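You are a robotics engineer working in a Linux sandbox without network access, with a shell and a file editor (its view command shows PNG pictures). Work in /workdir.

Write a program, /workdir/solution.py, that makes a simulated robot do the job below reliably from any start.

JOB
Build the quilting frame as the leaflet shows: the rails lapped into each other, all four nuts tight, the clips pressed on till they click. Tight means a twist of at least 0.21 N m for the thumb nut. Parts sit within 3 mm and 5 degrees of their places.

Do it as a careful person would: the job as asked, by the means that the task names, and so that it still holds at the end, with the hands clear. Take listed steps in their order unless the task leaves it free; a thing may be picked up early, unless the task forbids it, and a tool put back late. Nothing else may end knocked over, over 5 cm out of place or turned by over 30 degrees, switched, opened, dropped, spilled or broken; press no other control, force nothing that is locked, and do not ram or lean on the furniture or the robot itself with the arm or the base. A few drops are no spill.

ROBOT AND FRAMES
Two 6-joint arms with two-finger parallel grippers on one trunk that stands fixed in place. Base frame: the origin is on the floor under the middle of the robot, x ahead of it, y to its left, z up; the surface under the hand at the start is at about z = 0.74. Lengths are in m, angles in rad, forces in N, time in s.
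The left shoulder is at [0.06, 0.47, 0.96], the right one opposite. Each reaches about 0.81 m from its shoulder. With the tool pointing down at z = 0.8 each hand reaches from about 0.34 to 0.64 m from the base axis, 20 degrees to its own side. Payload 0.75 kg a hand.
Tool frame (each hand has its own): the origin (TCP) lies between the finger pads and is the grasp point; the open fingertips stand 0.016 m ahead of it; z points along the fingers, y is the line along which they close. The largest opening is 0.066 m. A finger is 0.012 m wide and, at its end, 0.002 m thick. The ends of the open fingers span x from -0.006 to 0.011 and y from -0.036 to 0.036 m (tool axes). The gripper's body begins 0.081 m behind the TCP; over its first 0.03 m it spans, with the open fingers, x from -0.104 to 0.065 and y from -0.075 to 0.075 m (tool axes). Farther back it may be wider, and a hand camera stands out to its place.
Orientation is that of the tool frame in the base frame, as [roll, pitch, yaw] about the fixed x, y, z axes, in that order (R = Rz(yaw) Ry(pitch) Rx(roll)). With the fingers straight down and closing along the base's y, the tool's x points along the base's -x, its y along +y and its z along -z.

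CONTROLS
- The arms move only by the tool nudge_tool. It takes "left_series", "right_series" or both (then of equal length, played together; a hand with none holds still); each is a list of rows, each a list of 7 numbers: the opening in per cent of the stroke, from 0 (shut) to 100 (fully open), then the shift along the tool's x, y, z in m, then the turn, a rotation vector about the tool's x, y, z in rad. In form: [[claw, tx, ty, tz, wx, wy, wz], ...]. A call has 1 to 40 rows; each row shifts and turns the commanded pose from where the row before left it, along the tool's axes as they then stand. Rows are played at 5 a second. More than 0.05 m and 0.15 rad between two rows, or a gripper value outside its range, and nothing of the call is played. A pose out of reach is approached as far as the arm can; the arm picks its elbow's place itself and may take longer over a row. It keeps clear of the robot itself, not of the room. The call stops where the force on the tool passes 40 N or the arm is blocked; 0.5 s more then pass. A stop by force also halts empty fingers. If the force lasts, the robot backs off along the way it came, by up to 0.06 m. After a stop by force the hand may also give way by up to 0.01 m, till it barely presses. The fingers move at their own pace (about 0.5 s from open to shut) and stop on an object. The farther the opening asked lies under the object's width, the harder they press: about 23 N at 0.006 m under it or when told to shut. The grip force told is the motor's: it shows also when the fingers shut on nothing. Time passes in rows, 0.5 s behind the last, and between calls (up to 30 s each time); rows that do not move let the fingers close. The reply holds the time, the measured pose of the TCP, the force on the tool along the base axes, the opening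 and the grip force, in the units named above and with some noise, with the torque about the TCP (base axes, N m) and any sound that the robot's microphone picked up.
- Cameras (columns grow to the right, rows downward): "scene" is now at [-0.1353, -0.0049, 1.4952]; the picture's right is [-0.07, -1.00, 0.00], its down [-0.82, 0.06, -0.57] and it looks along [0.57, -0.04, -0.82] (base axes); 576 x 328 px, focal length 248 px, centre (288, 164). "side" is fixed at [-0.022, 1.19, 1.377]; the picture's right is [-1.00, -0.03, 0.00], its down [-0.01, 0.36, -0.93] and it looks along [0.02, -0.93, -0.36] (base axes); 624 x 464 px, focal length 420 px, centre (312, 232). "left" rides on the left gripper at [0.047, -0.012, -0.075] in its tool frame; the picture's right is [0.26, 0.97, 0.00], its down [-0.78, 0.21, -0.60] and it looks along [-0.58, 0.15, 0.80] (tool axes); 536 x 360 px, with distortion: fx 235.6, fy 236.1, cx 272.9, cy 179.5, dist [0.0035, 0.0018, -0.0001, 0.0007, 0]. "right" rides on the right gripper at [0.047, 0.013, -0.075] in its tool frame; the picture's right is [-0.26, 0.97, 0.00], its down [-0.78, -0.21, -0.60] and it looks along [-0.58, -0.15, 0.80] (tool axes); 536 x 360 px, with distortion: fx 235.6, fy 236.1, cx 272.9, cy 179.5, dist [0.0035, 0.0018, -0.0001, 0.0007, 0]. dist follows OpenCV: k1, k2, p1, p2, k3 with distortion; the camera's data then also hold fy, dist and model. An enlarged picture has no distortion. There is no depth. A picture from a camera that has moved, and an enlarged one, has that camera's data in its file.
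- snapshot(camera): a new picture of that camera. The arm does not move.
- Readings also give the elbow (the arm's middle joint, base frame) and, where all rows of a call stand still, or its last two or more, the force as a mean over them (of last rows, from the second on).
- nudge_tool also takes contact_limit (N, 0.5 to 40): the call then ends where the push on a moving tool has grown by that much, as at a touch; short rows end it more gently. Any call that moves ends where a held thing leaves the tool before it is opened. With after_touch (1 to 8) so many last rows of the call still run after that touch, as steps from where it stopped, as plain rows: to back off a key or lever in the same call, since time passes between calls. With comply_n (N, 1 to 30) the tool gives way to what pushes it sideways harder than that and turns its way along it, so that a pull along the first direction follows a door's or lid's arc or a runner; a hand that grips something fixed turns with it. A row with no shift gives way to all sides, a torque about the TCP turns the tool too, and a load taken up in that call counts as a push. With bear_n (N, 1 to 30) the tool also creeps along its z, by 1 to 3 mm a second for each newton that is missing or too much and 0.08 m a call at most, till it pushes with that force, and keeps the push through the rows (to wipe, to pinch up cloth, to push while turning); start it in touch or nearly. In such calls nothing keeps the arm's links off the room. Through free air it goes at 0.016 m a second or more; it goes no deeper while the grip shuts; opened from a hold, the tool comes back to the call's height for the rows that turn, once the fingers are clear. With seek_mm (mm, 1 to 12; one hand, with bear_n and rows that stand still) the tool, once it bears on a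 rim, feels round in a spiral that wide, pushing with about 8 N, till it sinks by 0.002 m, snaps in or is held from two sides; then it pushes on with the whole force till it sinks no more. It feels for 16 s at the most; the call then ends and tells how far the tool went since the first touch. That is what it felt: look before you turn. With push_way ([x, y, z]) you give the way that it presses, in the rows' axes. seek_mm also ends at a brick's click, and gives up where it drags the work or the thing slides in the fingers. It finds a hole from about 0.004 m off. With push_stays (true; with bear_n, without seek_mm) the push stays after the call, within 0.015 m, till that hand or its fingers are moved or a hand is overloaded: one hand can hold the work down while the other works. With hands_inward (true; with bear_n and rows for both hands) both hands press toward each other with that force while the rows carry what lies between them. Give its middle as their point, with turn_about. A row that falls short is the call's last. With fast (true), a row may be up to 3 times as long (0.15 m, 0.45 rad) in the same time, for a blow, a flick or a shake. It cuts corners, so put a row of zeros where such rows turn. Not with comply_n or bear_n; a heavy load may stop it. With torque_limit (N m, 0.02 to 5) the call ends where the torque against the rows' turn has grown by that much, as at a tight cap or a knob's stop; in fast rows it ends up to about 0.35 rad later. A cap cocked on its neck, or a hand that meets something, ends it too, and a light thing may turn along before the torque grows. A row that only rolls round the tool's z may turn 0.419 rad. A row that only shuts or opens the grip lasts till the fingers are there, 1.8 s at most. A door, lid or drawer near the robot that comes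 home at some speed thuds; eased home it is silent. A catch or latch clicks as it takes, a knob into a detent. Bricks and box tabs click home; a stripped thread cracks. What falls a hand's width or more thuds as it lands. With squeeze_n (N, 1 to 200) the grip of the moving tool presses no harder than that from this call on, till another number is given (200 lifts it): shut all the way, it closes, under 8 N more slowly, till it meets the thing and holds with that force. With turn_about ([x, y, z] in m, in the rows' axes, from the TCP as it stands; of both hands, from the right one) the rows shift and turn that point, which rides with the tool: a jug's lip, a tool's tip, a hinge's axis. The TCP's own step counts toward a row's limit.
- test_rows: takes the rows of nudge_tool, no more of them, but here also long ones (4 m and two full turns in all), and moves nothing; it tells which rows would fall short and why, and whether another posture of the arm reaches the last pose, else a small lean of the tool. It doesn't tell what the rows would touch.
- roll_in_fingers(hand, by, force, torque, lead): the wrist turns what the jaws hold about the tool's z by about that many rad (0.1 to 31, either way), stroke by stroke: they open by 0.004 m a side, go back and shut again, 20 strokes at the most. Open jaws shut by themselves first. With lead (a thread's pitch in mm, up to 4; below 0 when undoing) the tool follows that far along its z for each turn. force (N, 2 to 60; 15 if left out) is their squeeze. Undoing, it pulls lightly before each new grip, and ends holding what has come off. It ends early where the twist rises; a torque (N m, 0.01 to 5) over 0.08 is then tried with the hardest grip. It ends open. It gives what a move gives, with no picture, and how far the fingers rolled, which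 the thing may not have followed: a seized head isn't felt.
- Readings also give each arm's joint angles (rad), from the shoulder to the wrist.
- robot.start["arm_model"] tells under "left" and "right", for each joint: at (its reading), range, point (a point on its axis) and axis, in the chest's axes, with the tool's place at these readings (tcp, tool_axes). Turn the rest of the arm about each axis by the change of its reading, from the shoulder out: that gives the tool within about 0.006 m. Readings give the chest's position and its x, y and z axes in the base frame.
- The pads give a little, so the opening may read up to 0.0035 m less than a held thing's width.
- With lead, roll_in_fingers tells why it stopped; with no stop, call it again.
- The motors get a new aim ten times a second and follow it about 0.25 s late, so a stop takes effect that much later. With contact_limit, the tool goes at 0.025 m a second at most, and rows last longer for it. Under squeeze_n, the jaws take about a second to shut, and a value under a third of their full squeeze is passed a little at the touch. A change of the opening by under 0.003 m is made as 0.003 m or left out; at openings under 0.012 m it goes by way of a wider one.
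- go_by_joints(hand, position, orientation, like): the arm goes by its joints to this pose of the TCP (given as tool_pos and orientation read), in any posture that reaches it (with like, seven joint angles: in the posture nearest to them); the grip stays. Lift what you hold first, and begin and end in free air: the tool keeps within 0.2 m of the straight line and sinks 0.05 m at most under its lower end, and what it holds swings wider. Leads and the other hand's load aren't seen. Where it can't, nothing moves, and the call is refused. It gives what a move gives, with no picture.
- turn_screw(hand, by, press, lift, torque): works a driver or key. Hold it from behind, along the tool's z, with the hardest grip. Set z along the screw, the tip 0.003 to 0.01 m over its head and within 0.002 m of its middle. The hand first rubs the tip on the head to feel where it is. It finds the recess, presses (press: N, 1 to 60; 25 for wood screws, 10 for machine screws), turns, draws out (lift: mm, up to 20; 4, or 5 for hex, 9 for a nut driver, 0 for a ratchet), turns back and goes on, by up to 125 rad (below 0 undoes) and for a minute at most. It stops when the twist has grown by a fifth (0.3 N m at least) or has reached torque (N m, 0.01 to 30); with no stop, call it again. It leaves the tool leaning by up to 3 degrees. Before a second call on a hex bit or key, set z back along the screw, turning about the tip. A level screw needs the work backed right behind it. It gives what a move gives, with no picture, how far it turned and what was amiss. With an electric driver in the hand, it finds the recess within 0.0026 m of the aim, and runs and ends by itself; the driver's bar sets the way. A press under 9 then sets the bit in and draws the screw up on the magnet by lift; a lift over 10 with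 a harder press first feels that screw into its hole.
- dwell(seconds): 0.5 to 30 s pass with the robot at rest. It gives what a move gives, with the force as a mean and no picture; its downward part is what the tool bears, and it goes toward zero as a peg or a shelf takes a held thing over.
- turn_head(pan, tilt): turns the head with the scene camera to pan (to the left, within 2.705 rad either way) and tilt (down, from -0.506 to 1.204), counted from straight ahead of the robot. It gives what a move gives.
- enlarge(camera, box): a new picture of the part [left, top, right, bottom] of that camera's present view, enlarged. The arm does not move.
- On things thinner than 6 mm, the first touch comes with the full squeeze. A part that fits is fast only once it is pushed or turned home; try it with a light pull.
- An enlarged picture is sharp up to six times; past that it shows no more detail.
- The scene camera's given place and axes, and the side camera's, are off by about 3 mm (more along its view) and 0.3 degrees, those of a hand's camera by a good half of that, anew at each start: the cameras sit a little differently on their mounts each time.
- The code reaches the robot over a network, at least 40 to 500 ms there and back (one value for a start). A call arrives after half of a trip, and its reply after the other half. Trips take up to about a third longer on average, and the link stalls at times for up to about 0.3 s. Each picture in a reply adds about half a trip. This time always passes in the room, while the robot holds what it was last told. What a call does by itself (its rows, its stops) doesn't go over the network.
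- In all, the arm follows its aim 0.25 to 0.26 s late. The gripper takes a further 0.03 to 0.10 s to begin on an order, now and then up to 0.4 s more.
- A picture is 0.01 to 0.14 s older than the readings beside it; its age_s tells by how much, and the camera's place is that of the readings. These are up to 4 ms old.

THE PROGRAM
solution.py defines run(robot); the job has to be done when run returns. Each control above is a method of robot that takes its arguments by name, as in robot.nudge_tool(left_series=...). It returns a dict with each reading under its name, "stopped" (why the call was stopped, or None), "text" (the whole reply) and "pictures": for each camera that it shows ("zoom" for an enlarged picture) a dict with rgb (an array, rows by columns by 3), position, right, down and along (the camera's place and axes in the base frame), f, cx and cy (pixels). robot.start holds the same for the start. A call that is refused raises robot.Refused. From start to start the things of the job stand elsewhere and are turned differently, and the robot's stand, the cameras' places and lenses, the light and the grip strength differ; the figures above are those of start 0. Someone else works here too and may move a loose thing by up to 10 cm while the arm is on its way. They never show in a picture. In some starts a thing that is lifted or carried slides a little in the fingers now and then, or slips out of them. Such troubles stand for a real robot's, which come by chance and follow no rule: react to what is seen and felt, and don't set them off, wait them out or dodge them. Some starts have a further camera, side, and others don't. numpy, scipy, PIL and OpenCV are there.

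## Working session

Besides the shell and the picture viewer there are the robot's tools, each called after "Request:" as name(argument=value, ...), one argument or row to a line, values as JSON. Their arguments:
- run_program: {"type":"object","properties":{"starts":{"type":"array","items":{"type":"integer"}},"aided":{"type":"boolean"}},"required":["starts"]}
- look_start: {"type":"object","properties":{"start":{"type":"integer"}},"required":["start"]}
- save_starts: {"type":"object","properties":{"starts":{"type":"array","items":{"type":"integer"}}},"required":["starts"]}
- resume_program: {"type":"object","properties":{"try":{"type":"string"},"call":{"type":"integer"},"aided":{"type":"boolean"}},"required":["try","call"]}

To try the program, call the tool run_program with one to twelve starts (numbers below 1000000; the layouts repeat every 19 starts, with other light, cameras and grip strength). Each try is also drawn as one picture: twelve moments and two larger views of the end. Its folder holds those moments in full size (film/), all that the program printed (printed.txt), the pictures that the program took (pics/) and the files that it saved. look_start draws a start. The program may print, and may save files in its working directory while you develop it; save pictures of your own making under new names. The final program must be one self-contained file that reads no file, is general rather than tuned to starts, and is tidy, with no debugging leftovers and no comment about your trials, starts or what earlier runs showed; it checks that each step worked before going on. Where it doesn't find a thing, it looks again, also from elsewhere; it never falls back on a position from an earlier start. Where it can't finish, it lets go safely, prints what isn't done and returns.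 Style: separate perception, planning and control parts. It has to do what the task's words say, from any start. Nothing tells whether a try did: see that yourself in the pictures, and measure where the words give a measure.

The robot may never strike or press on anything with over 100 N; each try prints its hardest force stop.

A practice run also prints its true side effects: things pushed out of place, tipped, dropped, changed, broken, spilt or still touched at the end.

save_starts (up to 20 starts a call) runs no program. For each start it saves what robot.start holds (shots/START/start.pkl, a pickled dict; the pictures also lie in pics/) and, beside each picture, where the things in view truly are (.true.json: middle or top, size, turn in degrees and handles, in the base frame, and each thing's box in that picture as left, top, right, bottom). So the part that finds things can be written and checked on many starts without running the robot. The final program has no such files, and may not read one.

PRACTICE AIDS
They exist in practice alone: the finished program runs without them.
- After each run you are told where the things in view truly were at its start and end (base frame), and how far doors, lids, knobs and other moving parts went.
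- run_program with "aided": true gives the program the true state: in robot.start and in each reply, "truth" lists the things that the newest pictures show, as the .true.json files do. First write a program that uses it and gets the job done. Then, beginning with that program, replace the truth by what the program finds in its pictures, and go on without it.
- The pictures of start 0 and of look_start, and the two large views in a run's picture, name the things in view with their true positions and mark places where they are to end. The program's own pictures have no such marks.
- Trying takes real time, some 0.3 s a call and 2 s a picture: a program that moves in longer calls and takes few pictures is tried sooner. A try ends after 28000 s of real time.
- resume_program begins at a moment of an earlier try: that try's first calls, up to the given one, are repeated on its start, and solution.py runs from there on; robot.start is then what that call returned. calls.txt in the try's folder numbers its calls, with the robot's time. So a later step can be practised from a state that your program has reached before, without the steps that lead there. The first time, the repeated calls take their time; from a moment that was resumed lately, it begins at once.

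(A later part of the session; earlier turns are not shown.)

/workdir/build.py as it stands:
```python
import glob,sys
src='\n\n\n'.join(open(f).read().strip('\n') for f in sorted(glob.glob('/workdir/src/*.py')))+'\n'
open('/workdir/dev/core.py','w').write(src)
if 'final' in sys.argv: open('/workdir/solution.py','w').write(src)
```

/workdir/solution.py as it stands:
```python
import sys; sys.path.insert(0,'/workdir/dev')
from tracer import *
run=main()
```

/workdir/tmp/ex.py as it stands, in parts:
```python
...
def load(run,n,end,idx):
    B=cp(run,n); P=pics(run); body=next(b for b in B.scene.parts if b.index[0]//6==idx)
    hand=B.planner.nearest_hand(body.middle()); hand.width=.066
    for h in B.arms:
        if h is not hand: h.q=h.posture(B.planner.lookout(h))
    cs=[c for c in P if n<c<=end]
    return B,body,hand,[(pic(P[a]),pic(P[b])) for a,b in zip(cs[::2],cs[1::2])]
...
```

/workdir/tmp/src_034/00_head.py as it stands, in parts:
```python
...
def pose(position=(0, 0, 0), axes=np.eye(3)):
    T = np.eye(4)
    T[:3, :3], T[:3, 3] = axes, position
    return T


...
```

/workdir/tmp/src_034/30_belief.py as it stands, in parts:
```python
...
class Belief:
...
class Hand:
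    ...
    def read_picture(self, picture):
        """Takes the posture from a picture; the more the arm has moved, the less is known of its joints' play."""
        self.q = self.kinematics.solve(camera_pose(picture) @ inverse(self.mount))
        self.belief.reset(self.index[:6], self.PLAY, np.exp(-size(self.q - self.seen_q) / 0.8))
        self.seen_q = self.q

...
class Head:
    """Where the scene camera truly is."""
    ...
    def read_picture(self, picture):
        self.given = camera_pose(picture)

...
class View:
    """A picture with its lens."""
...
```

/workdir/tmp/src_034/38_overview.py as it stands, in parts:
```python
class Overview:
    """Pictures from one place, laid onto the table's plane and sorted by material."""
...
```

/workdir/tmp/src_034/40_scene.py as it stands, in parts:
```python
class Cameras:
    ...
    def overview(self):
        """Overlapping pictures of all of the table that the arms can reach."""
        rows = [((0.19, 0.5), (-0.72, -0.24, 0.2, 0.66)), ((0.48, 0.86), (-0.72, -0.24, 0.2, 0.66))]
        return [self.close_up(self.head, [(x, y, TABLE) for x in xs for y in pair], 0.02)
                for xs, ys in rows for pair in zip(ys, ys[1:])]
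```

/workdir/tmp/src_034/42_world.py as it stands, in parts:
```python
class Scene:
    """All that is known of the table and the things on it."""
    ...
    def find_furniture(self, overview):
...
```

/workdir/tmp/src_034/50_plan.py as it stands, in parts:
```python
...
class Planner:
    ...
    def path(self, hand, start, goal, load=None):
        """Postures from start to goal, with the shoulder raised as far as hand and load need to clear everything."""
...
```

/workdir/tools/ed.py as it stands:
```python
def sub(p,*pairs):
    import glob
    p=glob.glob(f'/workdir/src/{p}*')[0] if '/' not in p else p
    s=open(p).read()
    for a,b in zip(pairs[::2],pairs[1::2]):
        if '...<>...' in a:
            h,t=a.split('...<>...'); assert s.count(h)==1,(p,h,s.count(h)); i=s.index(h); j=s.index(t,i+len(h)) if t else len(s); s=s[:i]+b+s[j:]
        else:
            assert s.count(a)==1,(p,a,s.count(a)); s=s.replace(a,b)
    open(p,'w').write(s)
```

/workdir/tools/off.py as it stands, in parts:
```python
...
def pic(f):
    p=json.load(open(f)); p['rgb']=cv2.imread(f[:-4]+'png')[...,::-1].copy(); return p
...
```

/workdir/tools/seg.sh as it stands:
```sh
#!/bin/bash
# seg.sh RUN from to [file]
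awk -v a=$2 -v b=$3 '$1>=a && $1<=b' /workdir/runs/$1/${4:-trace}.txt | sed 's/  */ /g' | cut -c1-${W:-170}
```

```bash
cd /workdir; W=150 tools/seg.sh 034_start308 2318 2426 | grep -v " fit "; W=190 tools/seg.sh 034_start308 2330 2368 moves; grep -c snap runs/034_start308/moves.txt; grep "snap" runs/034_start308/moves.txt | cut -c1-200
```

```text
2319 4054 look ba9 cl9 | clip9 [ 0.5 -0.1 0.1 0.2 -0.6 -0. ]
2319 4054 pick: in hand [ 0.4 -0.1 -1.1 0.2 -1. -0. ]
2319 4054 bring_over clip@[-110. 0.] 
2322 4061 look ba8 sh9 le7 cl9 cl9 th8 wa9 | clip9 [-0. 0. -0.1 -0. 0.3 0. ]
2323 4061 look ba8 sh9 le7 cl9 cl9 th8 wa9 | base0 [ 0. 0. -0. -0. -0. 0.]
2324 4061 look ba9 sh9 cl9
2324 4061 put_on clip@[-110. 0.] 
2324 4061 offsets [ 0.3 1.6 35.4 0.3 1.6 35.7] F [-0.8, -2.1, 0.0]
2326 4063 look ba7 lo9 sh8 le9 cl9 th8 wa9 | clip9 [-0. 0. -0.1 -0. 0.7 0. ]
2330 4066 settle: 0.51
2331 4068 offsets [0.7 0.5 8.5 0.4 0.5 8.6] F [-0.9, 0.4, 1.4]
2332 4068 look ba8 lo9 sh9 le6 cl9 th8 wa9 | clip9 [-0.4 0. -0.2 -0.1 -0.5 -0. ]
2332 4068 offsets [0.8 0.3 8.8 0.6 0.2 8.6] F [-0.9, 0.4, 1.4]
2341 4076 press: None F [-7.9, -3.8, 13.5]
2344 4079 look ba6 lo9 lo9 sh9 sh9 le9 le9 le9 cl0 th8 th9 th8 wa9 wa9 wa8 | base0 [ 0.1 0.1 -0. 0. -0. -0.1]
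2347 4079 find_among: True [0.94] 
2347 4079 inspect: True [0.7 0.3 0.7] 
2347 4079 press_home clip@[-110. 0.] 
2350 4083 look ba6 lo9 sh9 sh9 le0 le7 cl9 cl9 cl9 th8 wa9 | base0 [ 0. 0. 0. -0. 0. 0.] | clip9 [-0. -0. 0. 0.1 0.1 0. ]
2353 4087 settle: 1.06
2366 4098 press: None F [-7.2, -1.7, 11.9]
2369 4101 look ba6 lo8 lo9 sh9 sh9 le9 le9 le9 cl2 th9 th9 th8 wa9 wa9 wa8 | base0 [ 0.1 -0.1 -0. 0. -0. -0. ]
2372 4101 find_among: True [0.87] 
2372 4101 inspect: False [0.2 0.5 0.8] 
2372 4101 TROUBLE the clip doesn't click on
2372 4101 recover 
2375 4106 survey 
2384 4117 survey: known 21 base [362.3 -47.9 749.7] 5.9 fallen []
2384 4117 == fill clip@[-110. 0.] rss 136
2388 4129 look ba6 lo9 sh8 sh9 le9 le9 le9 cl9 cl6 cl9 th9 th8 wa9 wa9 | base0 [ 0.2 -0.1 -0. -0. -0. 0. ]
2391 4129 find_among: True [0.97] 
2391 4129 inspect: True [0.2 0.3 0.9] 
2391 4129 press_home clip@[-110. 0.] 
2398 4152 look ba5 lo9 sh9 le8 le8 cl9 th8 wa9 | base0 [ 0. 0. -0. 0. -0. -0.] | clip9 [-0. -0. 0. -0. 0.2 0.1]
2403 4159 settle: 0.59
2419 4173 press: None F [-5.7, 4.8, 7.5]
2422 4176 look ba6 lo9 lo9 sh8 le9 le9 th9 th8 th9 wa9 wa9 | base0 [-0. 0. 0. -0. -0. 0.1]
2425 4176 find_among: True [0.97] 
2425 4176 inspect: False [ 0.3 -0.1 0.9] 
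2425 4176 TROUBLE the clip doesn't click on
2425 4176 recover 
2330 4066 r rows1 p[0.2551, -0.0601, 0.858] F[0.5, 1.6, -1.7] T[0.09, 0.01, -0.06] w0.0296 g27.7 
2331 4068 r rows6 p[0.2554, -0.0593, 0.8511] F[-0.9, 0.4, 1.4] T[-0.09, 0.08, -0.02] w0.0296 g27.7 
2333 4069 r rows2 p[0.2551, -0.0602, 0.8459] F[-1.7, -2.9, 0.8] T[-0.07, 0.04, -0.02] w0.0296 g28.1 
2334 4070 r rows1 p[0.2549, -0.0592, 0.8434] F[-2.0, -2.7, 1.9] T[-0.07, 0.04, -0.03] w0.0296 g28.6 
2335 4070 r rows1 p[0.2541, -0.0587, 0.8421] F[-2.5, -4.0, 9.5] T[-0.1, -0.02, -0.08] w0.0296 g28.2 
2336 4071 r rows1 p[0.2518, -0.0586, 0.84] F[-3.8, -3.7, 10.5] T[-0.09, -0.07, -0.06] w0.0296 g28.2 
2337 4072 r rows1 p[0.2514, -0.0585, 0.8396] F[-5.6, -7.7, 11.1] T[-0.09, -0.11, -0.1] w0.0296 g28.7 
2338 4073 r rows1 p[0.251, -0.0582, 0.8389] F[-5.3, -5.4, 11.8] T[-0.17, -0.09, -0.13] w0.0296 g27.7 
2339 4074 r rows1 p[0.2502, -0.0584, 0.8375] F[-7.5, -5.3, 12.3] T[-0.09, -0.16, -0.12] w0.0296 g27.5 
2340 4075 r rows1 p[0.2498, -0.0583, 0.837] F[-7.9, -3.8, 13.5] T[-0.2, -0.11, -0.17] w0.0296 g28.0 
2342 4077 r rows2 p[0.2496, -0.0567, 0.8351] F[-1.6, -2.4, 0.6] T[-0.01, 0.02, -0.04] w0.0438 g0.1 
2343 4079 r rows9 p[0.248, -0.0539, 0.8778] F[0.4, -0.5, -2.0] T[0.14, -0.02, -0.01] w0.0438 g0.1 
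2349 4083 r rows5 p[0.2551, -0.0585, 0.8954] F[0.0, 0.0, 1.2] T[-0.08, 0.09, -0.01] w0.0658 g0.1 
2351 4084 r rows2 p[0.2554, -0.0598, 0.8929] F[-1.7, -2.3, 1.8] T[0.06, -0.06, 0.01] w0.0 g19.6 
2352 4086 r rows6 p[0.2556, -0.0582, 0.8599] F[0.9, 0.4, 1.5] T[-0.09, 0.01, 0.01] w0.0 g20.0 
2353 4087 r rows2 p[0.2555, -0.0591, 0.8579] F[2.6, 4.3, -0.1] T[-0.05, 0.07, 0.0] w0.0 g19.3 
2354 4088 r rows1 p[0.2557, -0.0596, 0.8564] F[2.7, 3.8, 1.6] T[-0.1, 0.05, -0.04] w0.0 g19.6 
2355 4089 r rows1 p[0.2558, -0.0596, 0.8563] F[0.2, 2.0, 2.9] T[-0.12, 0.07, -0.03] w0.0 g18.7 
2356 4090 r rows1 p[0.2558, -0.0597, 0.8563] F[0.6, 2.7, 2.9] T[-0.06, 0.01, -0.03] w0.0 g19.0 
2357 4090 r rows1 p[0.2557, -0.0597, 0.8563] F[-0.9, -0.2, 3.6] T[0.08, -0.04, 0.0] w0.0 g19.1 
2358 4091 r rows1 p[0.2555, -0.0598, 0.8563] F[0.9, 1.6, 4.1] T[-0.04, -0.01, 0.0] w0.0 g19.2 
2359 4092 r rows1 p[0.2553, -0.0599, 0.856] F[-0.8, -0.8, 4.2] T[0.06, -0.01, -0.01] w0.0 g19.3 
2360 4093 r rows1 p[0.2542, -0.0603, 0.8553] F[0.5, 2.3, 3.3] T[-0.13, -0.05, 0.01] w0.0 g19.1 
2361 4094 r rows1 p[0.2526, -0.06, 0.8536] F[-2.5, -0.9, 6.6] T[0.02, -0.01, -0.02] w0.0 g19.3 
2362 4095 r rows1 p[0.2516, -0.0598, 0.8527] F[-2.0, 0.6, 7.4] T[-0.08, 0.05, -0.06] w0.0 g19.4 
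2363 4095 r rows1 p[0.2489, -0.0598, 0.8497] F[-4.0, -1.3, 8.9] T[-0.03, 0.01, -0.03] w0.0 g19.8 
2364 4096 r rows1 p[0.2478, -0.0598, 0.8484] F[-5.2, 1.0, 9.8] T[-0.17, 0.09, -0.04] w0.0 g19.2 
2365 4097 r rows1 p[0.2456, -0.0596, 0.8461] F[-7.2, -1.7, 11.9] T[-0.15, 0.08, -0.07] w0.0 g19.1 
2367 4100 r rows7 p[0.2478, -0.0579, 0.8758] F[-0.1, 0.8, -1.9] T[0.08, -0.08, 0.01] w0.0 g19.8 
2368 4101 r rows2 p[0.2476, -0.0563, 0.8788] F[1.6, 2.4, -1.1] T[-0.04, 0.03, 0.02] w0.0658 g0.1 
3
2226 3940 r rows1  p[0.4781, -0.0483, 0.8468] F[-5.0, -6.2, 13.0] T[0.04, 0.13, -0.19] w0.0299 g27.8 ['heard: snap']
2267 3990 r rows1  p[0.3527, 0.0182, 0.8394] F[-2.1, -3.6, 18.5] T[-0.24, -0.16, -0.1] w0.0299 g28.4 ['heard: snap']
2304 4035 r rows1  p[0.3752, -0.1263, 0.8439] F[-3.8, -1.9, 16.9] T[-0.4, 0.23, 0.08] w0.0299 g28.2 ['heard: snap']
```

```bash
cd /workdir; cat src/38_overview.py; cat src/40_scene.py; ls runs/034_start308/pics | head -30 | tr '\n' ' '
```

```text
class Overview:
    """Pictures from one place, laid onto the table's plane and sorted by material."""

    CELL, FAR_LEFT, SHAPE = 0.002, np.array([0.92, 0.7]), (370, 730)
    # Log of red by green, of green by blue and of green, each less that of the table top: mean and spread.
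    MATERIALS = [("table", (0, 0.01, -0.03), (0.035, 0.045, 0.2)), ("table", (0.06, 0.09, -0.4), (0.035, 0.045, 0.2)),
                 ("white", (0.13, 0.18, -0.03), (0.04, 0.05, 0.17)), ("white", (0.08, 0.1, 0.3), (0.04, 0.05, 0.17)),
                 ("tray", (0.17, 0.32, 0.1), (0.04, 0.055, 0.22)), ("felt", (-0.03, 0.12, -0.9), (0.05, 0.09, 0.3)),
                 ("plate", (0.41, 0.57, -0.45), (0.045, 0.07, 0.27)), ("wood", (0.31, 0.45, 0), (0.045, 0.07, 0.25)),
                 ("brass", (0.35, 1.1, -0.15), (0.08, 0.2, 0.4)), ("teal", (-0.6, 0.08, -0.15), (0.14, 0.1, 0.4)),
                 ("black", (0.09, 0.13, -0.95), (0.06, 0.09, 0.25))]

    def __init__(self, views):
        self.eye = views[0].eye
        self.ground = self.point(np.stack(np.meshgrid(np.arange(self.SHAPE[1]), np.arange(self.SHAPE[0])), -1))
        total, weights = 0, 1e-9
        for view in views:
            pixels = view.project(self.ground).astype(np.float32)
            weight = cv2.remap(ndimage.distance_transform_cdt(np.pad(view.free(), 1))[1:-1, 1:-1].astype(np.float32),
                               pixels, None, cv2.INTER_NEAREST) * (view.depth(self.ground) > 0.02)
            total = total + weight[..., None] * cv2.remap(view.smooth, pixels, None, cv2.INTER_LINEAR)
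            weights = weights + weight
        self.rgb, self.seen = total / weights[..., None], weights > 1.5
        colours = np.log(self.rgb + 4) @ np.array([[1, 0, 0], [-1, 1, 1], [0, -1, 0]])
        colours -= self.table_colour(colours[self.seen][::41])
        self.shares = {}
        for name, mean, width in self.MATERIALS:
            self.shares[name] = self.shares.get(name, 0) + (1 + np.sum(((colours - mean) / width) ** 2, -1) / 6) ** -4.5
        total = sum(self.shares.values()) + 1e-4
        self.shares = {name: (share / total * self.seen).astype(np.float32) for name, share in self.shares.items()}

    @staticmethod
    def table_colour(colours):
        """The commonest greyish colour."""
        greys = colours[(np.abs(colours[:, 0]) < 0.2) & (np.abs(colours[:, 1] - 0.1) < 0.25) & (colours[:, 2] > 4)]
        if not len(greys):
            return np.zeros(3)
        tried = greys[::1 + len(greys) // 200]
        alike = np.abs((greys - tried[:, None]) / [0.03, 0.04, 0.3]).max(axis=2) < 1
        return greys[alike[alike.sum(axis=1).argmax()]].mean(axis=0)

    def point(self, cells, height=TABLE):
        """The points at a height that show in these cells (column, row)."""
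        flat = self.FAR_LEFT - np.asarray(cells)[..., ::-1] * self.CELL
        ground = np.concatenate([flat, np.full_like(flat[..., :1], TABLE)], -1)
        return self.eye + (ground - self.eye) * (self.eye[2] - height) / (self.eye[2] - TABLE)

    def cell(self, points):
        ground = self.eye + (points - self.eye) * (self.eye[2] - TABLE) / (self.eye[2] - points[..., 2:])
        return (self.FAR_LEFT - ground[..., :2])[..., ::-1] / self.CELL

    def cover(self, body):
        """The cells that a body hides."""
        mask = np.zeros(self.SHAPE, np.uint8)
        points = apply(body.pose(), body.kind.cloud(size(body.kind.extent) / 5))
        cells = self.cell(points[points[:, 2] < self.eye[2] - 0.02])
        cv2.fillConvexPoly(mask, cv2.convexHull(cells.round().astype(np.int32)), 1)
        return cv2.dilate(mask, np.ones((3, 3))) > 0

    def erase(self, cells, materials=None):
        for material in materials or self.shares:
            self.shares[material][cells] = 0

    def find_easel(self):
        """The pose of the leaflet's easel, from the near edge of the largest white patch."""
        white = cv2.morphologyEx((self.shares["white"] > 0.5).astype(np.uint8), cv2.MORPH_CLOSE, np.ones((5, 5)))
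        outlines, _ = cv2.findContours(cv2.morphologyEx(white, cv2.MORPH_OPEN, np.ones((7, 23))), cv2.RETR_EXTERNAL,
                                       cv2.CHAIN_APPROX_SIMPLE)
        patches = [outline for outline in outlines if cv2.contourArea(outline) > 500 and outline[..., 1].min() < 20]
        if not patches:
            raise Trouble("the leaflet isn't seen")
        corners = self.point(cv2.approxPolyDP(cv2.convexHull(np.vstack(patches)), 2, True)[:, 0])
        a, b = max(zip(corners, np.roll(corners, 1, 0)), key=lambda ends: ends[0][1] - ends[1][1])
        axes = rotation(Z * (heading(a - b) - np.pi / 2))
        foot = corners[(corners - a) @ axes[:, 0] < 0.06] @ axes
        return pose(axes @ [a @ axes[:, 0] - 0.005, (foot[:, 1].min() + foot[:, 1].max()) / 2, TABLE],
                    axes @ rotation(Y * 22 * DEG)) @ pose(X * EASEL.extent[0] / 2)

    def match(self, kind, likeness, T, cell):
        """Shifts a pose round a cell till its outline best parts the kind's materials from the rest, and scores it."""
        points, _, normals = kind.hull.outline(apply(inverse(T), self.eye), 0.003)
        weights = np.sum(np.abs(normals @ normals[::3].T) ** 8 + 1e-3, axis=1) ** -0.4
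        half, reach = int(size(kind.extent) / self.CELL * 0.55) + 12, int(kind.extent.max() / 2 / self.CELL)
        stencil = np.zeros((2 * half + 1,) * 2, np.float32)
        for offset, weight in ((-0.006, 0.5), (-0.002, 0.5), (0.002, -0.3), (0.005, -0.5)):
            cells = self.cell(apply(T, points + offset * normals)) - cell + half
            columns, rows = cells.round().astype(int).clip(0, 2 * half).T
            np.add.at(stencil, (rows, columns), weight * weights / weights.sum())
        window = cv2.getRectSubPix(likeness, [2 * (half + reach) + 1] * 2, [float(c) for c in cell])
        covering = np.zeros((2 * reach + 1,) * 2, np.uint8)
        shifts = np.add(cell, reach) - self.cell(apply(T, points))
        cv2.fillConvexPoly(covering, cv2.convexHull(shifts.astype(np.int32)), 1)
        _, score, _, best = cv2.minMaxLoc(cv2.matchTemplate(window, stencil, cv2.TM_CCORR), covering)
        return score, shifted(T, self.point(np.add(cell, best) - reach, T[2, 3]) - self.point(cell, T[2, 3]))

    def likeness(self, kind):
        return sum(weight * self.shares[material] for material, weight in kind.materials.items())

    def poses_at(self, kind, rests, cell):
        """For each rest the best score and pose of a thing that covers a cell."""
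        likeness, poses = self.likeness(kind), []
        for rest in rests:
            foot = self.point(cell, TABLE + np.abs(rest[2]) @ kind.extent / 2) * [1, 1, 0] + Z * TABLE
            yaws = [0] if kind.round and abs(rest[2, 2]) > 0.5 else spread(np.pi, min(0.2, 0.009 / kind.extent.max()))
            matches = [self.match(kind, likeness, kind.resting(foot, yaw, rest), cell) for yaw in yaws]
            poses.append(max(matches, key=first))
        return poses

    def find(self, kind, rests, places):
        """The places at which a thing seems to lie, the likeliest first: for each a score and a pose in every rest."""
        blur = np.sqrt(kind.extent[1] * size(kind.extent)) / 8 / self.CELL
        density, found = cv2.GaussianBlur(self.likeness(kind), (0, 0), blur), []
        for _ in range(places):
            _, peak, _, cell = cv2.minMaxLoc(density)
            if peak < 0.2:
                break
            found.append(self.poses_at(kind, rests, cell))
            corners = cv2.convexHull(self.cell(apply(max(found[-1], key=first)[1], kind.cloud())).astype(np.int32))
            cv2.fillConvexPoly(density, corners, 0)
            cv2.polylines(density, [corners], True, 0, 7)
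            cv2.circle(density, cell, 7, 0, -1)
        return sorted(found, key=lambda poses: -max(map(first, poses)))


class Cameras:
    """Takes pictures of places in the room."""

    def __init__(self, robot, belief):
        self.robot, self.head = robot, Head(belief)
        self.hands = {name: Hand(belief, name, robot.start) for name in ("left", "right")}
        self.lenses = dict(robot.start["pictures"])

    def aim_head(self, point):
        way = np.subtract(point, self.lenses["scene"]["position"])
        self.robot.turn_head(pan=float(heading(way)), tilt=float(np.arctan2(-way[2], size(way[:2]))))
        self.whole(self.head)

    def whole(self, owner):
        picture = self.lenses[owner.name] = self.robot.snapshot(camera=owner.name)["pictures"][owner.name]
        owner.read_picture(picture)
        return View(picture, owner, list(self.hands.values()))

    def close_up(self, owner, points, margin):
        """An enlarged picture that holds the points with a margin, in m."""
        lens, points = View(self.lenses[owner.name], owner), np.atleast_2d(points)
        pixels, border = lens.project(points), margin * lens.focal / np.maximum(lens.depth(points), 0.03)[:, None]
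        low, high = (pixels - border).min(0).clip(0, lens.shape), (pixels + border).max(0).clip(0, lens.shape)
        half = lens.shape / 2 * np.clip(((high - low) / lens.shape).max(), 1 / 6, 0.98)
        centre = np.clip((low + high) / 2, half, lens.shape - half)
        picture = self.robot.enlarge(camera=owner.name, box=[*(centre - half).tolist(), *(centre + half).tolist()])
        owner.read_picture(picture["pictures"]["zoom"])
        return View(picture["pictures"]["zoom"], owner, list(self.hands.values()))

    def overview(self):
        """Overlapping pictures of all of the table that the arms can reach."""
        rows = [((0.19, 0.5), (-0.72, -0.24, 0.2, 0.66)), ((0.48, 0.86), (-0.72, -0.24, 0.2, 0.66))]
        return [self.close_up(self.head, [(x, y, TABLE) for x in xs for y in pair], 0.02)
                for xs, ys in rows for pair in zip(ys, ys[1:])]
000_left.json 000_left.png 000_right.json 000_right.png 000_scene.json 000_scene.png 000_side.json 000_side.png 006_scene.json 006_scene.png 011_zoom.json 011_zoom.png 012_zoom.json 012_zoom.png 013_zoom.json 013_zoom.png 014_zoom.json 014_zoom.png 015_zoom.json 015_zoom.png 016_zoom.json 016_zoom.png 021_left.json 021_left.png 025_left.json 025_left.png 028_left.json 028_left.png 033_left.json 033_left.png 
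```

```bash
cd /workdir; cat > tools/first.py <<'E'
"""first overview of a run, from its pictures"""
import sys,pickle; sys.path.insert(0,'/workdir/tools')
from off import *
START=pickle.load(open('/workdir/shots/0/start.pkl','rb'))
def first_views(run,belief=None):
    fs=sorted(glob.glob(f'/workdir/runs/{run}/pics/*_zoom.json'),key=lambda f:int(f.split('/')[-1].split('_')[0]))[:6]
    head=Head(belief or Belief()); vs=[]
    for f in fs: p=pic(f); head.read_picture(p); vs.append(View(p,head,[]))
    return vs
RUNS=[d.split('/')[-1] for d in sorted(glob.glob('/workdir/runs/0[23][0-9]_start*')) if d.split('/')[-1][:3] in('029','031','032','033','034') or d.split('/')[-1][:3]>'034']
E
python3 - <<'E'
import sys; sys.path.insert(0,'/workdir/tools')
from first import *
print(len(RUNS))
ims=[]
for r in ['034_start308','034_start319','032_start110']:
    o=Overview(first_views(r)); m=(o.shares['table']*255).astype(np.uint8)
    ims.append(np.hstack([o.rgb.clip(0,255).astype(np.uint8),np.dstack([m]*3)]))
cv2.imwrite('tmp/a.png',np.vstack(ims)[...,::-1])
E
```

```text
52
```

View /workdir/tmp/a.png

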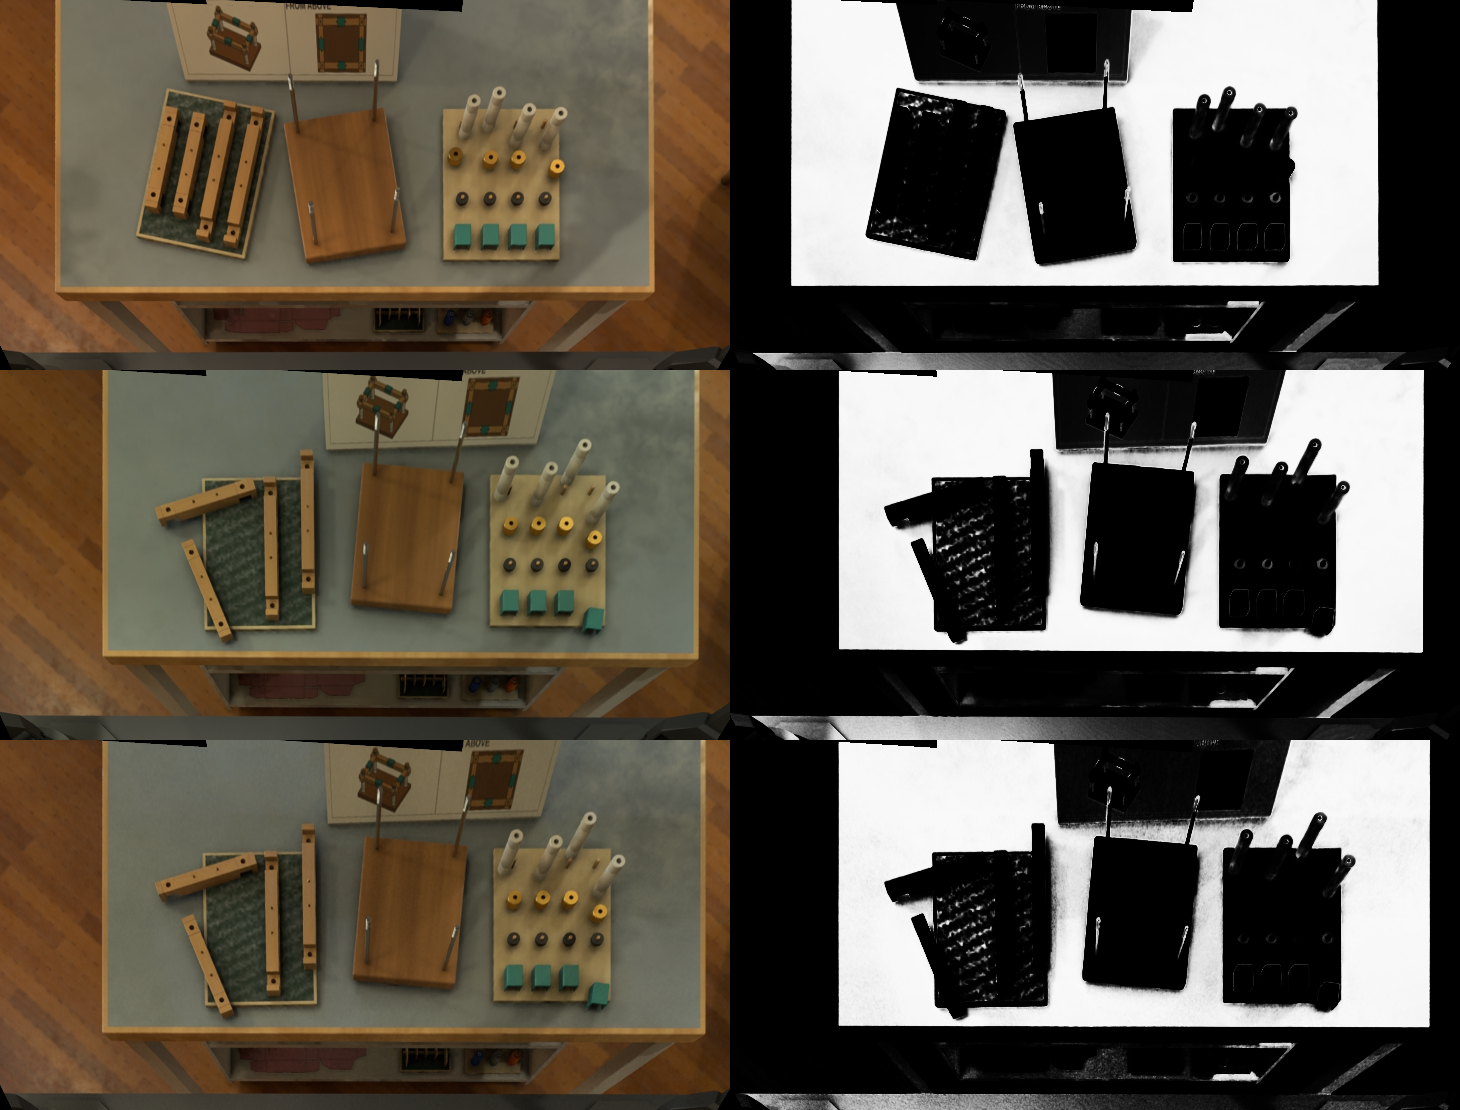

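```bash
cd /workdir; python3 - <<'E'
import sys; sys.path.insert(0,'tools')
from ed import sub
sub('42_','''        self.table = np.percentile(overview.ground[bare, :2], [0.3, 99.7], axis=0) + [[-0.008], [0.008]]
''','''        rows, columns = [np.flatnonzero(counts > counts.max() / 3)[[-1, 0]] for counts in map(bare.sum, (1, 0))]
        self.table = overview.ground[rows, columns, :2] + [[-0.006], [0.006]]
''')
E
python3 build.py; cat > tmp/edges.py <<'E'
import sys; sys.path.insert(0,'/workdir/tools')
from first import *
import collections
out=collections.defaultdict(list)
for r in RUNS:
    S=Scene()
    try: S.find_furniture(Overview(first_views(r,S.belief)))
    except Exception as e: print(r,e); continue
    out[int(r.split('start')[1])%19].append(np.r_[S.table.ravel()[[0,1,3]],S.trays[0].pose()[:2,3],S.trays[1].pose()[:2,3],S.easel.pose()[:2,3]]*1e3)
for k in sorted(out): a=np.array(out[k]); print(k,len(a),a.mean(0).round().astype(int),np.ptp(a,axis=0).round().astype(int))
E
python3 tmp/edges.py; grep -n "== fill long" runs/034_start319/trace.txt | head -3
```

```text
0 3 [ 299 -705  479  503 -403  537  178  819 -154] [4 8 8 2 4 0 2 6 3]
1 3 [ 226 -601  584  401 -299  380  297  715  -95] [0 2 6 8 2 0 4 8 4]
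2 2 [ 249 -600  580  455 -299  452  288  787   47] [ 6  8 12  4  6  6  8  5  9]
3 3 [ 297 -651  535  503 -351  525  232  842 -152] [ 6  6  8 10  6  4  8 16  3]
4 5 [ 346 -596  584  550 -298  574  289  849  119] [ 6 10  8 10  6  6  2 12  8]
5 2 [ 226 -700  486  404 -398  394  201  723 -231] [ 0 12  8  6  8  4  8  4  9]
6 3 [ 226 -552  631  402 -249  401  333  733  -55] [ 0  0 14  8  2 10  8 10  6]
7 3 [ 226 -651  535  398 -334  423  246  717  -99] [0 2 8 6 2 4 4 6 1]
8 3 [ 248 -557  627  454 -252  455  331  779   13] [10  6 16 10  6 12 10 17 10]
9 2 [ 247 -695  488  451 -395  453  210  784 -103] [ 2 10  4  0  6  0  6  2 13]
10 4 [ 349 -597  585  553 -297  599  306  896  -53] [4 8 4 2 4 6 2 5 7]
11 2 [ 249 -608  575  455 -307  449  282  735  -96] [2 0 6 0 0 0 2 3 1]
12 2 [ 304 -610  584  512 -304  526  285  832   20] [ 4 12 12  2 12  6 10  1 16]
13 2 [ 295 -658  522  503 -356  502  219  817  -79] [ 6  8  0  4  4 10  2  9  1]
14 3 [ 347 -693  485  552 -395  534  196  849 -111] [ 4  2 10  2  2  8 15  5  4]
15 4 [ 348 -697  490  553 -396  546  182  855 -161] [10 12  4 10  8 12  4  7  6]
16 4 [ 301 -546  637  505 -246  548  322  843   98] [ 4  0 10  4  2  4  6  3  7]
17 1 [ 252 -652  540  457 -348  437  250  759 -109] [0 0 0 0 0 0 0 0 0]
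18 1 [ 226 -598  582  405 -299  438  284  738  -42] [0 0 0 0 0 0 0 0 0]
171: 268  420 == fill long rail@[  0. -75.] rss 154
197: 315  514 == fill long rail@[  0. -75.] rss 162
218: 351  607 == fill long rail@[  0. -75.] rss 155
```

```bash
cd /workdir; n=$(grep -m1 "== fill long" runs/034_start319/trace.txt | awk '{print $1}'); W=170 tools/seg.sh 034_start319 $n 430 | grep -v " fit " | sed -E 's/ (th|wa|cl|le)[0-9]\b//g' | head -75
```

```text
 268 420 find_among: True [0.97] 
 268 420 inspect: True [ 0.3 -0.5 -0.4] 
 268 420 == fill long rail@[ 0. -75.] rss 154
 268 420 fetch long rail@[ 0. -75.] 
 271 435 approach long rail1 left tilt 35 at [648. 248.9 755.6] up [ 0.5 -4. 56.9]
 274 442 look lo8 lo9 sh3 | long rail1 [-0.4 -0.1 0.3 0.3 -0.7 -0. ]
 276 444 look lo8 lo9 | long rail1 [-0.1 -0. 0. 0.1 -0.2 0. ]
 278 446 look lo7 lo9 | long rail1 [-0.2 -0. 0.1 -0.2 0.6 0. ]
 280 447 settle: 1.05
 284 452 settle: 0.49
 287 455 look lo7 lo9 | long rail1 [-0.1 -0.2 -0.1 1.2 0.2 1.4]
 287 455 pick: in hand [ 0.6 -0.2 0.3 1.2 0.3 1.4]
 287 455 set_down 
 291 466 look ba9 lo5 lo9 sh6 | long rail1 [ 0.4 0.1 0.2 -0.1 1.8 -0. ]
 292 468 settle: 1.06
 296 473 look ba9 lo5 lo9 sh5 | long rail1 [-0. 0. -0.2 -0. -0.3 1.7]
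 299 487 approach long rail1 right tilt 0 at [376. -71.2 767. ] up [-0.3 0. 57. ]
 303 499 look ba8 lo3 | long rail1 [-0. -0. -0. 0. -0. 0.]
 303 499 TROUBLE the long rail isn't seen where it should be
 303 499 recover 
 306 503 survey 
 315 514 survey: known 19 base [374.6 -70. 749.8] 2.9 fallen ['long rail1']
 315 514 == fill long rail@[ 0. -75.] rss 162
 315 514 fetch long rail@[ 0. -75.] 
 315 514 examine long rail1 
 327 548 reconsider: True up [-0. -0.8 -0.6]
 327 548 examine: [ 326. -337.3 758.3] up [-0. -0.8 -0.6] 
 327 548 approach long rail1 right tilt -180 at [ 326. -337.3 758.3] up [-47.6 -0. -31.4]
 330 580 look ba6 lo8 | long rail1 [ 0.1 -0.3 0.3 -0.1 5.3 0.1]
 332 582 look ba6 lo8 | long rail1 [ 3. -4.5 0.3 -0.2 2.2 -0.1]
 334 584 look ba5 lo8 | long rail1 [ 0.7 1. -0.5 0. 0.4 0. ]
 337 587 settle: 0.80
 338 588 settle: 0.94
 339 589 TROUBLE the fingers didn't close on the long rail
 339 589 recover 
 342 594 survey 
 351 607 survey: known 19 base [374.5 -69.7 749.8] 2.9 fallen []
 351 607 == fill long rail@[ 0. -75.] rss 155
 351 607 fetch long rail@[ 0. -75.] 
 351 607 examine long rail1 
 364 641 reconsider: True up [ 0. -0.8 -0.6]
 364 641 examine: [ 318.1 -335.4 766.5] up [ 0. -0.8 -0.6] 
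 364 641 approach long rail1 right tilt 60 at [ 318.1 -335.4 766.5] up [-46.6 -0.1 -32.8]
 368 682 look ba6 lo4 | long rail1 [-1. 0. -0.5 -0.1 0.7 0. ]
 370 684 look ba6 lo5 | long rail1 [ 0.3 -0. -0.8 -0.3 0.6 -0. ]
 372 686 look ba6 lo6 | long rail1 [-0.2 -0. 0.2 -0.1 -1.1 -0. ]
 375 689 settle: 1.21
 377 692 settle: 0.67
 378 693 TROUBLE the fingers didn't close on the long rail
 378 693 recover 
 381 698 survey 
 390 715 survey: known 19 base [374.8 -69.3 749.8] 2.9 fallen ['long rail1']
 390 715 == fill long rail@[ 0. -75.] rss 155
 390 715 fetch long rail@[ 0. -75.] 
 390 715 examine long rail1 
 403 743 reconsider: True up [ 0.1 -0.8 -0.5]
 403 743 examine: [ 332.5 -440.7 748.6] up [ 0.1 -0.8 -0.5] 
 403 743 approach long rail1 right tilt -165 at [ 332.5 -440.7 748.6] up [-47.8 0. -31.1]
 406 789 ! ['right hand out of reach, approached as far as the arm can: row 26 (row 26: '] [-0.6, 0.7, 1.0]
 407 789 look lo8 | long rail1 [ 8.8 -0.8 1.9 -2. -2.1 -1.6]
 407 789 TROUBLE the long rail doesn't lie as it seemed to
 407 789 recover 
 409 791 TROUBLE the way leads past a joint's end
 409 791 recover 
 411 793 TROUBLE the way leads past a joint's end
 411 793 recover 
 413 795 TROUBLE the way leads past a joint's end
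 413 795 recover 
 415 796 TROUBLE the way leads past a joint's end
 415 796 recover 
 417 798 TROUBLE the way leads past a joint's end
 417 798 recover 
 419 800 TROUBLE the way leads past a joint's end
 419 800 recover 
 421 802 TROUBLE the way leads past a joint's end
```

```bash
cd /workdir; cat > tools/sg.sh <<'E'
#!/bin/bash
W=${W:-170} /workdir/tools/seg.sh $1 $2 $3 | grep -v " fit \| settle\| survey $\| recover\| fetch " | sed -E "s/ (${DROP:-th|wa|cl|le})[0-9]\b//g; s/-?0\.[0-4]? /0 /g"
E
chmod +x tools/sg.sh; n=$(grep -m1 "== fill short" runs/034_start318/trace.txt | awk '{print $1}'); tools/sg.sh 034_start318 $n 620 | head -70
```

```text
 342 564 find_among: True [0.92] 
 342 564 inspect: True [ 0 -0.8 0 ] 
 342 564 == fill short rail@[-110 0.] rss 138
 342 564 approach short rail3 left tilt 28 at [528.4 211.9 755.9] up [0 -0.7 57. ]
 345 577 look sh9 sh9 | short rail3 [0 0 0 0 0 0.]
 347 579 look sh9 sh9 | short rail3 [ 0 0 0 0 0 0.]
 349 581 look sh9 sh9 | short rail3 [ 0 0 0 0 0 0.]
 355 589 look sh8 sh9 | short rail3 [11.7 2.2 -7.4 -0.9 -1.2 1.1]
 355 589 pick: in hand [12. 2.2 -8. -0.9 -1.1 1.1]
 355 589 set_down 
 358 596 look ba9 lo9 sh8 sh9 | short rail3 [ 1. 0 -1. 0 0 0.1]
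 364 605 look ba9 lo9 sh9 sh9 | short rail3 [ 0.8 0 3.4 0 -1.4 1.4]
 367 618 approach short rail3 right tilt 0 at [390.9 -53.8 850.2] up [-1.4 0 57. ]
 371 630 look ba8 lo9 lo9 sh9 | short rail3 [ 6.1 0 1. 2.1 -0.8 0.4]
 373 633 look ba9 lo9 lo9 sh9 | short rail3 [ 0.5 0 0 0 0.5 -0.1]
 375 635 look ba9 lo9 lo9 sh9 | short rail3 [ 1.4 0 -1.7 0 0 0 ]
 375 635 TROUBLE the short rail doesn't lie as it seemed to
 387 652 survey: known 19 base [ 415.1 -107. 749.9] 91.7 fallen []
 387 652 == fill short rail@[-110 0.] rss 133
 387 652 examine short rail3 
 400 679 reconsider: False up [0 0 1. ]
 400 679 TROUBLE the short rail isn't seen from nearby
 410 706 survey: known 19 base [ 415.1 -107. 749.9] 91.7 fallen ['short rail3']
 410 706 == fill short rail@[-110 0.] rss 133
 410 706 examine short rail3 
 422 736 reconsider: True up [ 0 0.9 -0.3]
 422 736 examine: [500.9 -69.9 750.1] up [ 0 0.9 -0.3] 
 425 766 approach short rail4 left tilt 35 at [587.8 292.8 755.8] up [ 0 -1.5 57. ]
 429 778 look sh9 | short rail4 [0 0 0 0 0 0.]
 431 780 look sh9 | short rail4 [ 0 0 0 0 0 0 ]
 433 782 look sh9 | short rail4 [0 0 0 0 0 0.]
 439 790 look sh8 | short rail4 [0 1.2 -1. -0.9 1.5 -0.9]
 439 790 pick: in hand [ 0 1.2 0 -0.9 1.4 -0.9]
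 439 790 set_down 
 442 797 look ba9 lo9 sh8 sh8 | short rail4 [0 0 -0.8 0 0 0 ]
 451 810 look ba3 lo5 lo0 sh7 | short rail4 [-8. 0 -0.5 5.7 0 -0.8]
 454 823 approach short rail4 right tilt 0 at [383. -57.4 856.6] up [ 0 -5.7 56.7]
 458 835 look ba8 lo8 lo9 sh5 sh6 | short rail4 [ 0.5 0 0 0.7 0 -0.1]
 460 837 look ba7 lo9 lo8 sh5 sh1 | short rail4 [0 0 0 0 0 -0.]
 460 837 TROUBLE the short rail isn't seen where it should be
 470 850 survey: known 19 base [ 414.6 -107.4 749.9] 91.8 fallen ['short rail3', 'short rail4']
 470 850 == fill short rail@[-110 0.] rss 156
 470 850 examine short rail4 
 483 882 reconsider: True up [0 -0.9 -0.3]
 483 882 examine: [307.4 99.1 760.4] up [0 -0.9 -0.3] 
 483 882 approach short rail4 left tilt -180 at [307.4 99.1 760.4] up [-53.9 1.1 -18.6]
 486 915 look ba6 lo7 lo7 sh8 sh6 | short rail4 [ 2.7 0 0.7 0 -1. 0.9]
 488 917 look ba7 lo3 sh6 | short rail4 [0 0 0 0 1.5 -0.1]
 490 920 look ba8 lo6 sh9 | short rail4 [ 1.8 1.4 0 0 0 1.3]
 490 920 TROUBLE the short rail doesn't lie as it seemed to
 502 937 survey: known 19 base [ 413.8 -107.6 749.9] 91.9 fallen ['short rail3', 'short rail4']
 502 937 == fill short rail@[-110 0.] rss 136
 502 937 examine short rail4 
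 515 967 reconsider: True up [0 1. 0.2]
 515 967 examine: [323.1 156.9 745.6] up [0 1. 0.2] 
 515 967 approach short rail4 left tilt -180 at [323.1 156.9 745.6] up [55.6 0 12.7]
 518 998 look ba7 lo5 lo3 sh9 sh7 | short rail4 [ 0.9 0.8 0 0 -1.2 0.6]
 520 1000 look ba7 lo8 sh8 | short rail4 [ 8.4 3.1 1.9 -2.8 -2.8 -1.9]
 520 1000 TROUBLE the short rail doesn't lie as it seemed to
 532 1017 survey: known 19 base [ 413.7 -107.8 749.9] 91.9 fallen ['short rail3', 'short rail4']
 532 1017 == fill short rail@[-110 0.] rss 135
 532 1017 examine short rail4 
 545 1046 reconsider: True up [ 0 -1. -0.3]
 545 1046 examine: [339.6 196.7 753.8] up [ 0 -1. -0.3] 
 545 1046 approach short rail4 left tilt -180 at [339.6 196.7 753.8] up [-55. 0 -15. ]
 548 1073 look ba8 lo7 lo4 sh8 sh8 | short rail4 [-6.5 7.9 -0.6 0 0 0.1]
 548 1073 TROUBLE the short rail doesn't lie as it seemed to
 560 1089 survey: known 19 base [ 413.7 -107.9 749.9] 91.9 fallen ['short rail3', 'short rail4']
 560 1089 == fill short rail@[-110 0.] rss 135
 560 1089 examine short rail4 
```

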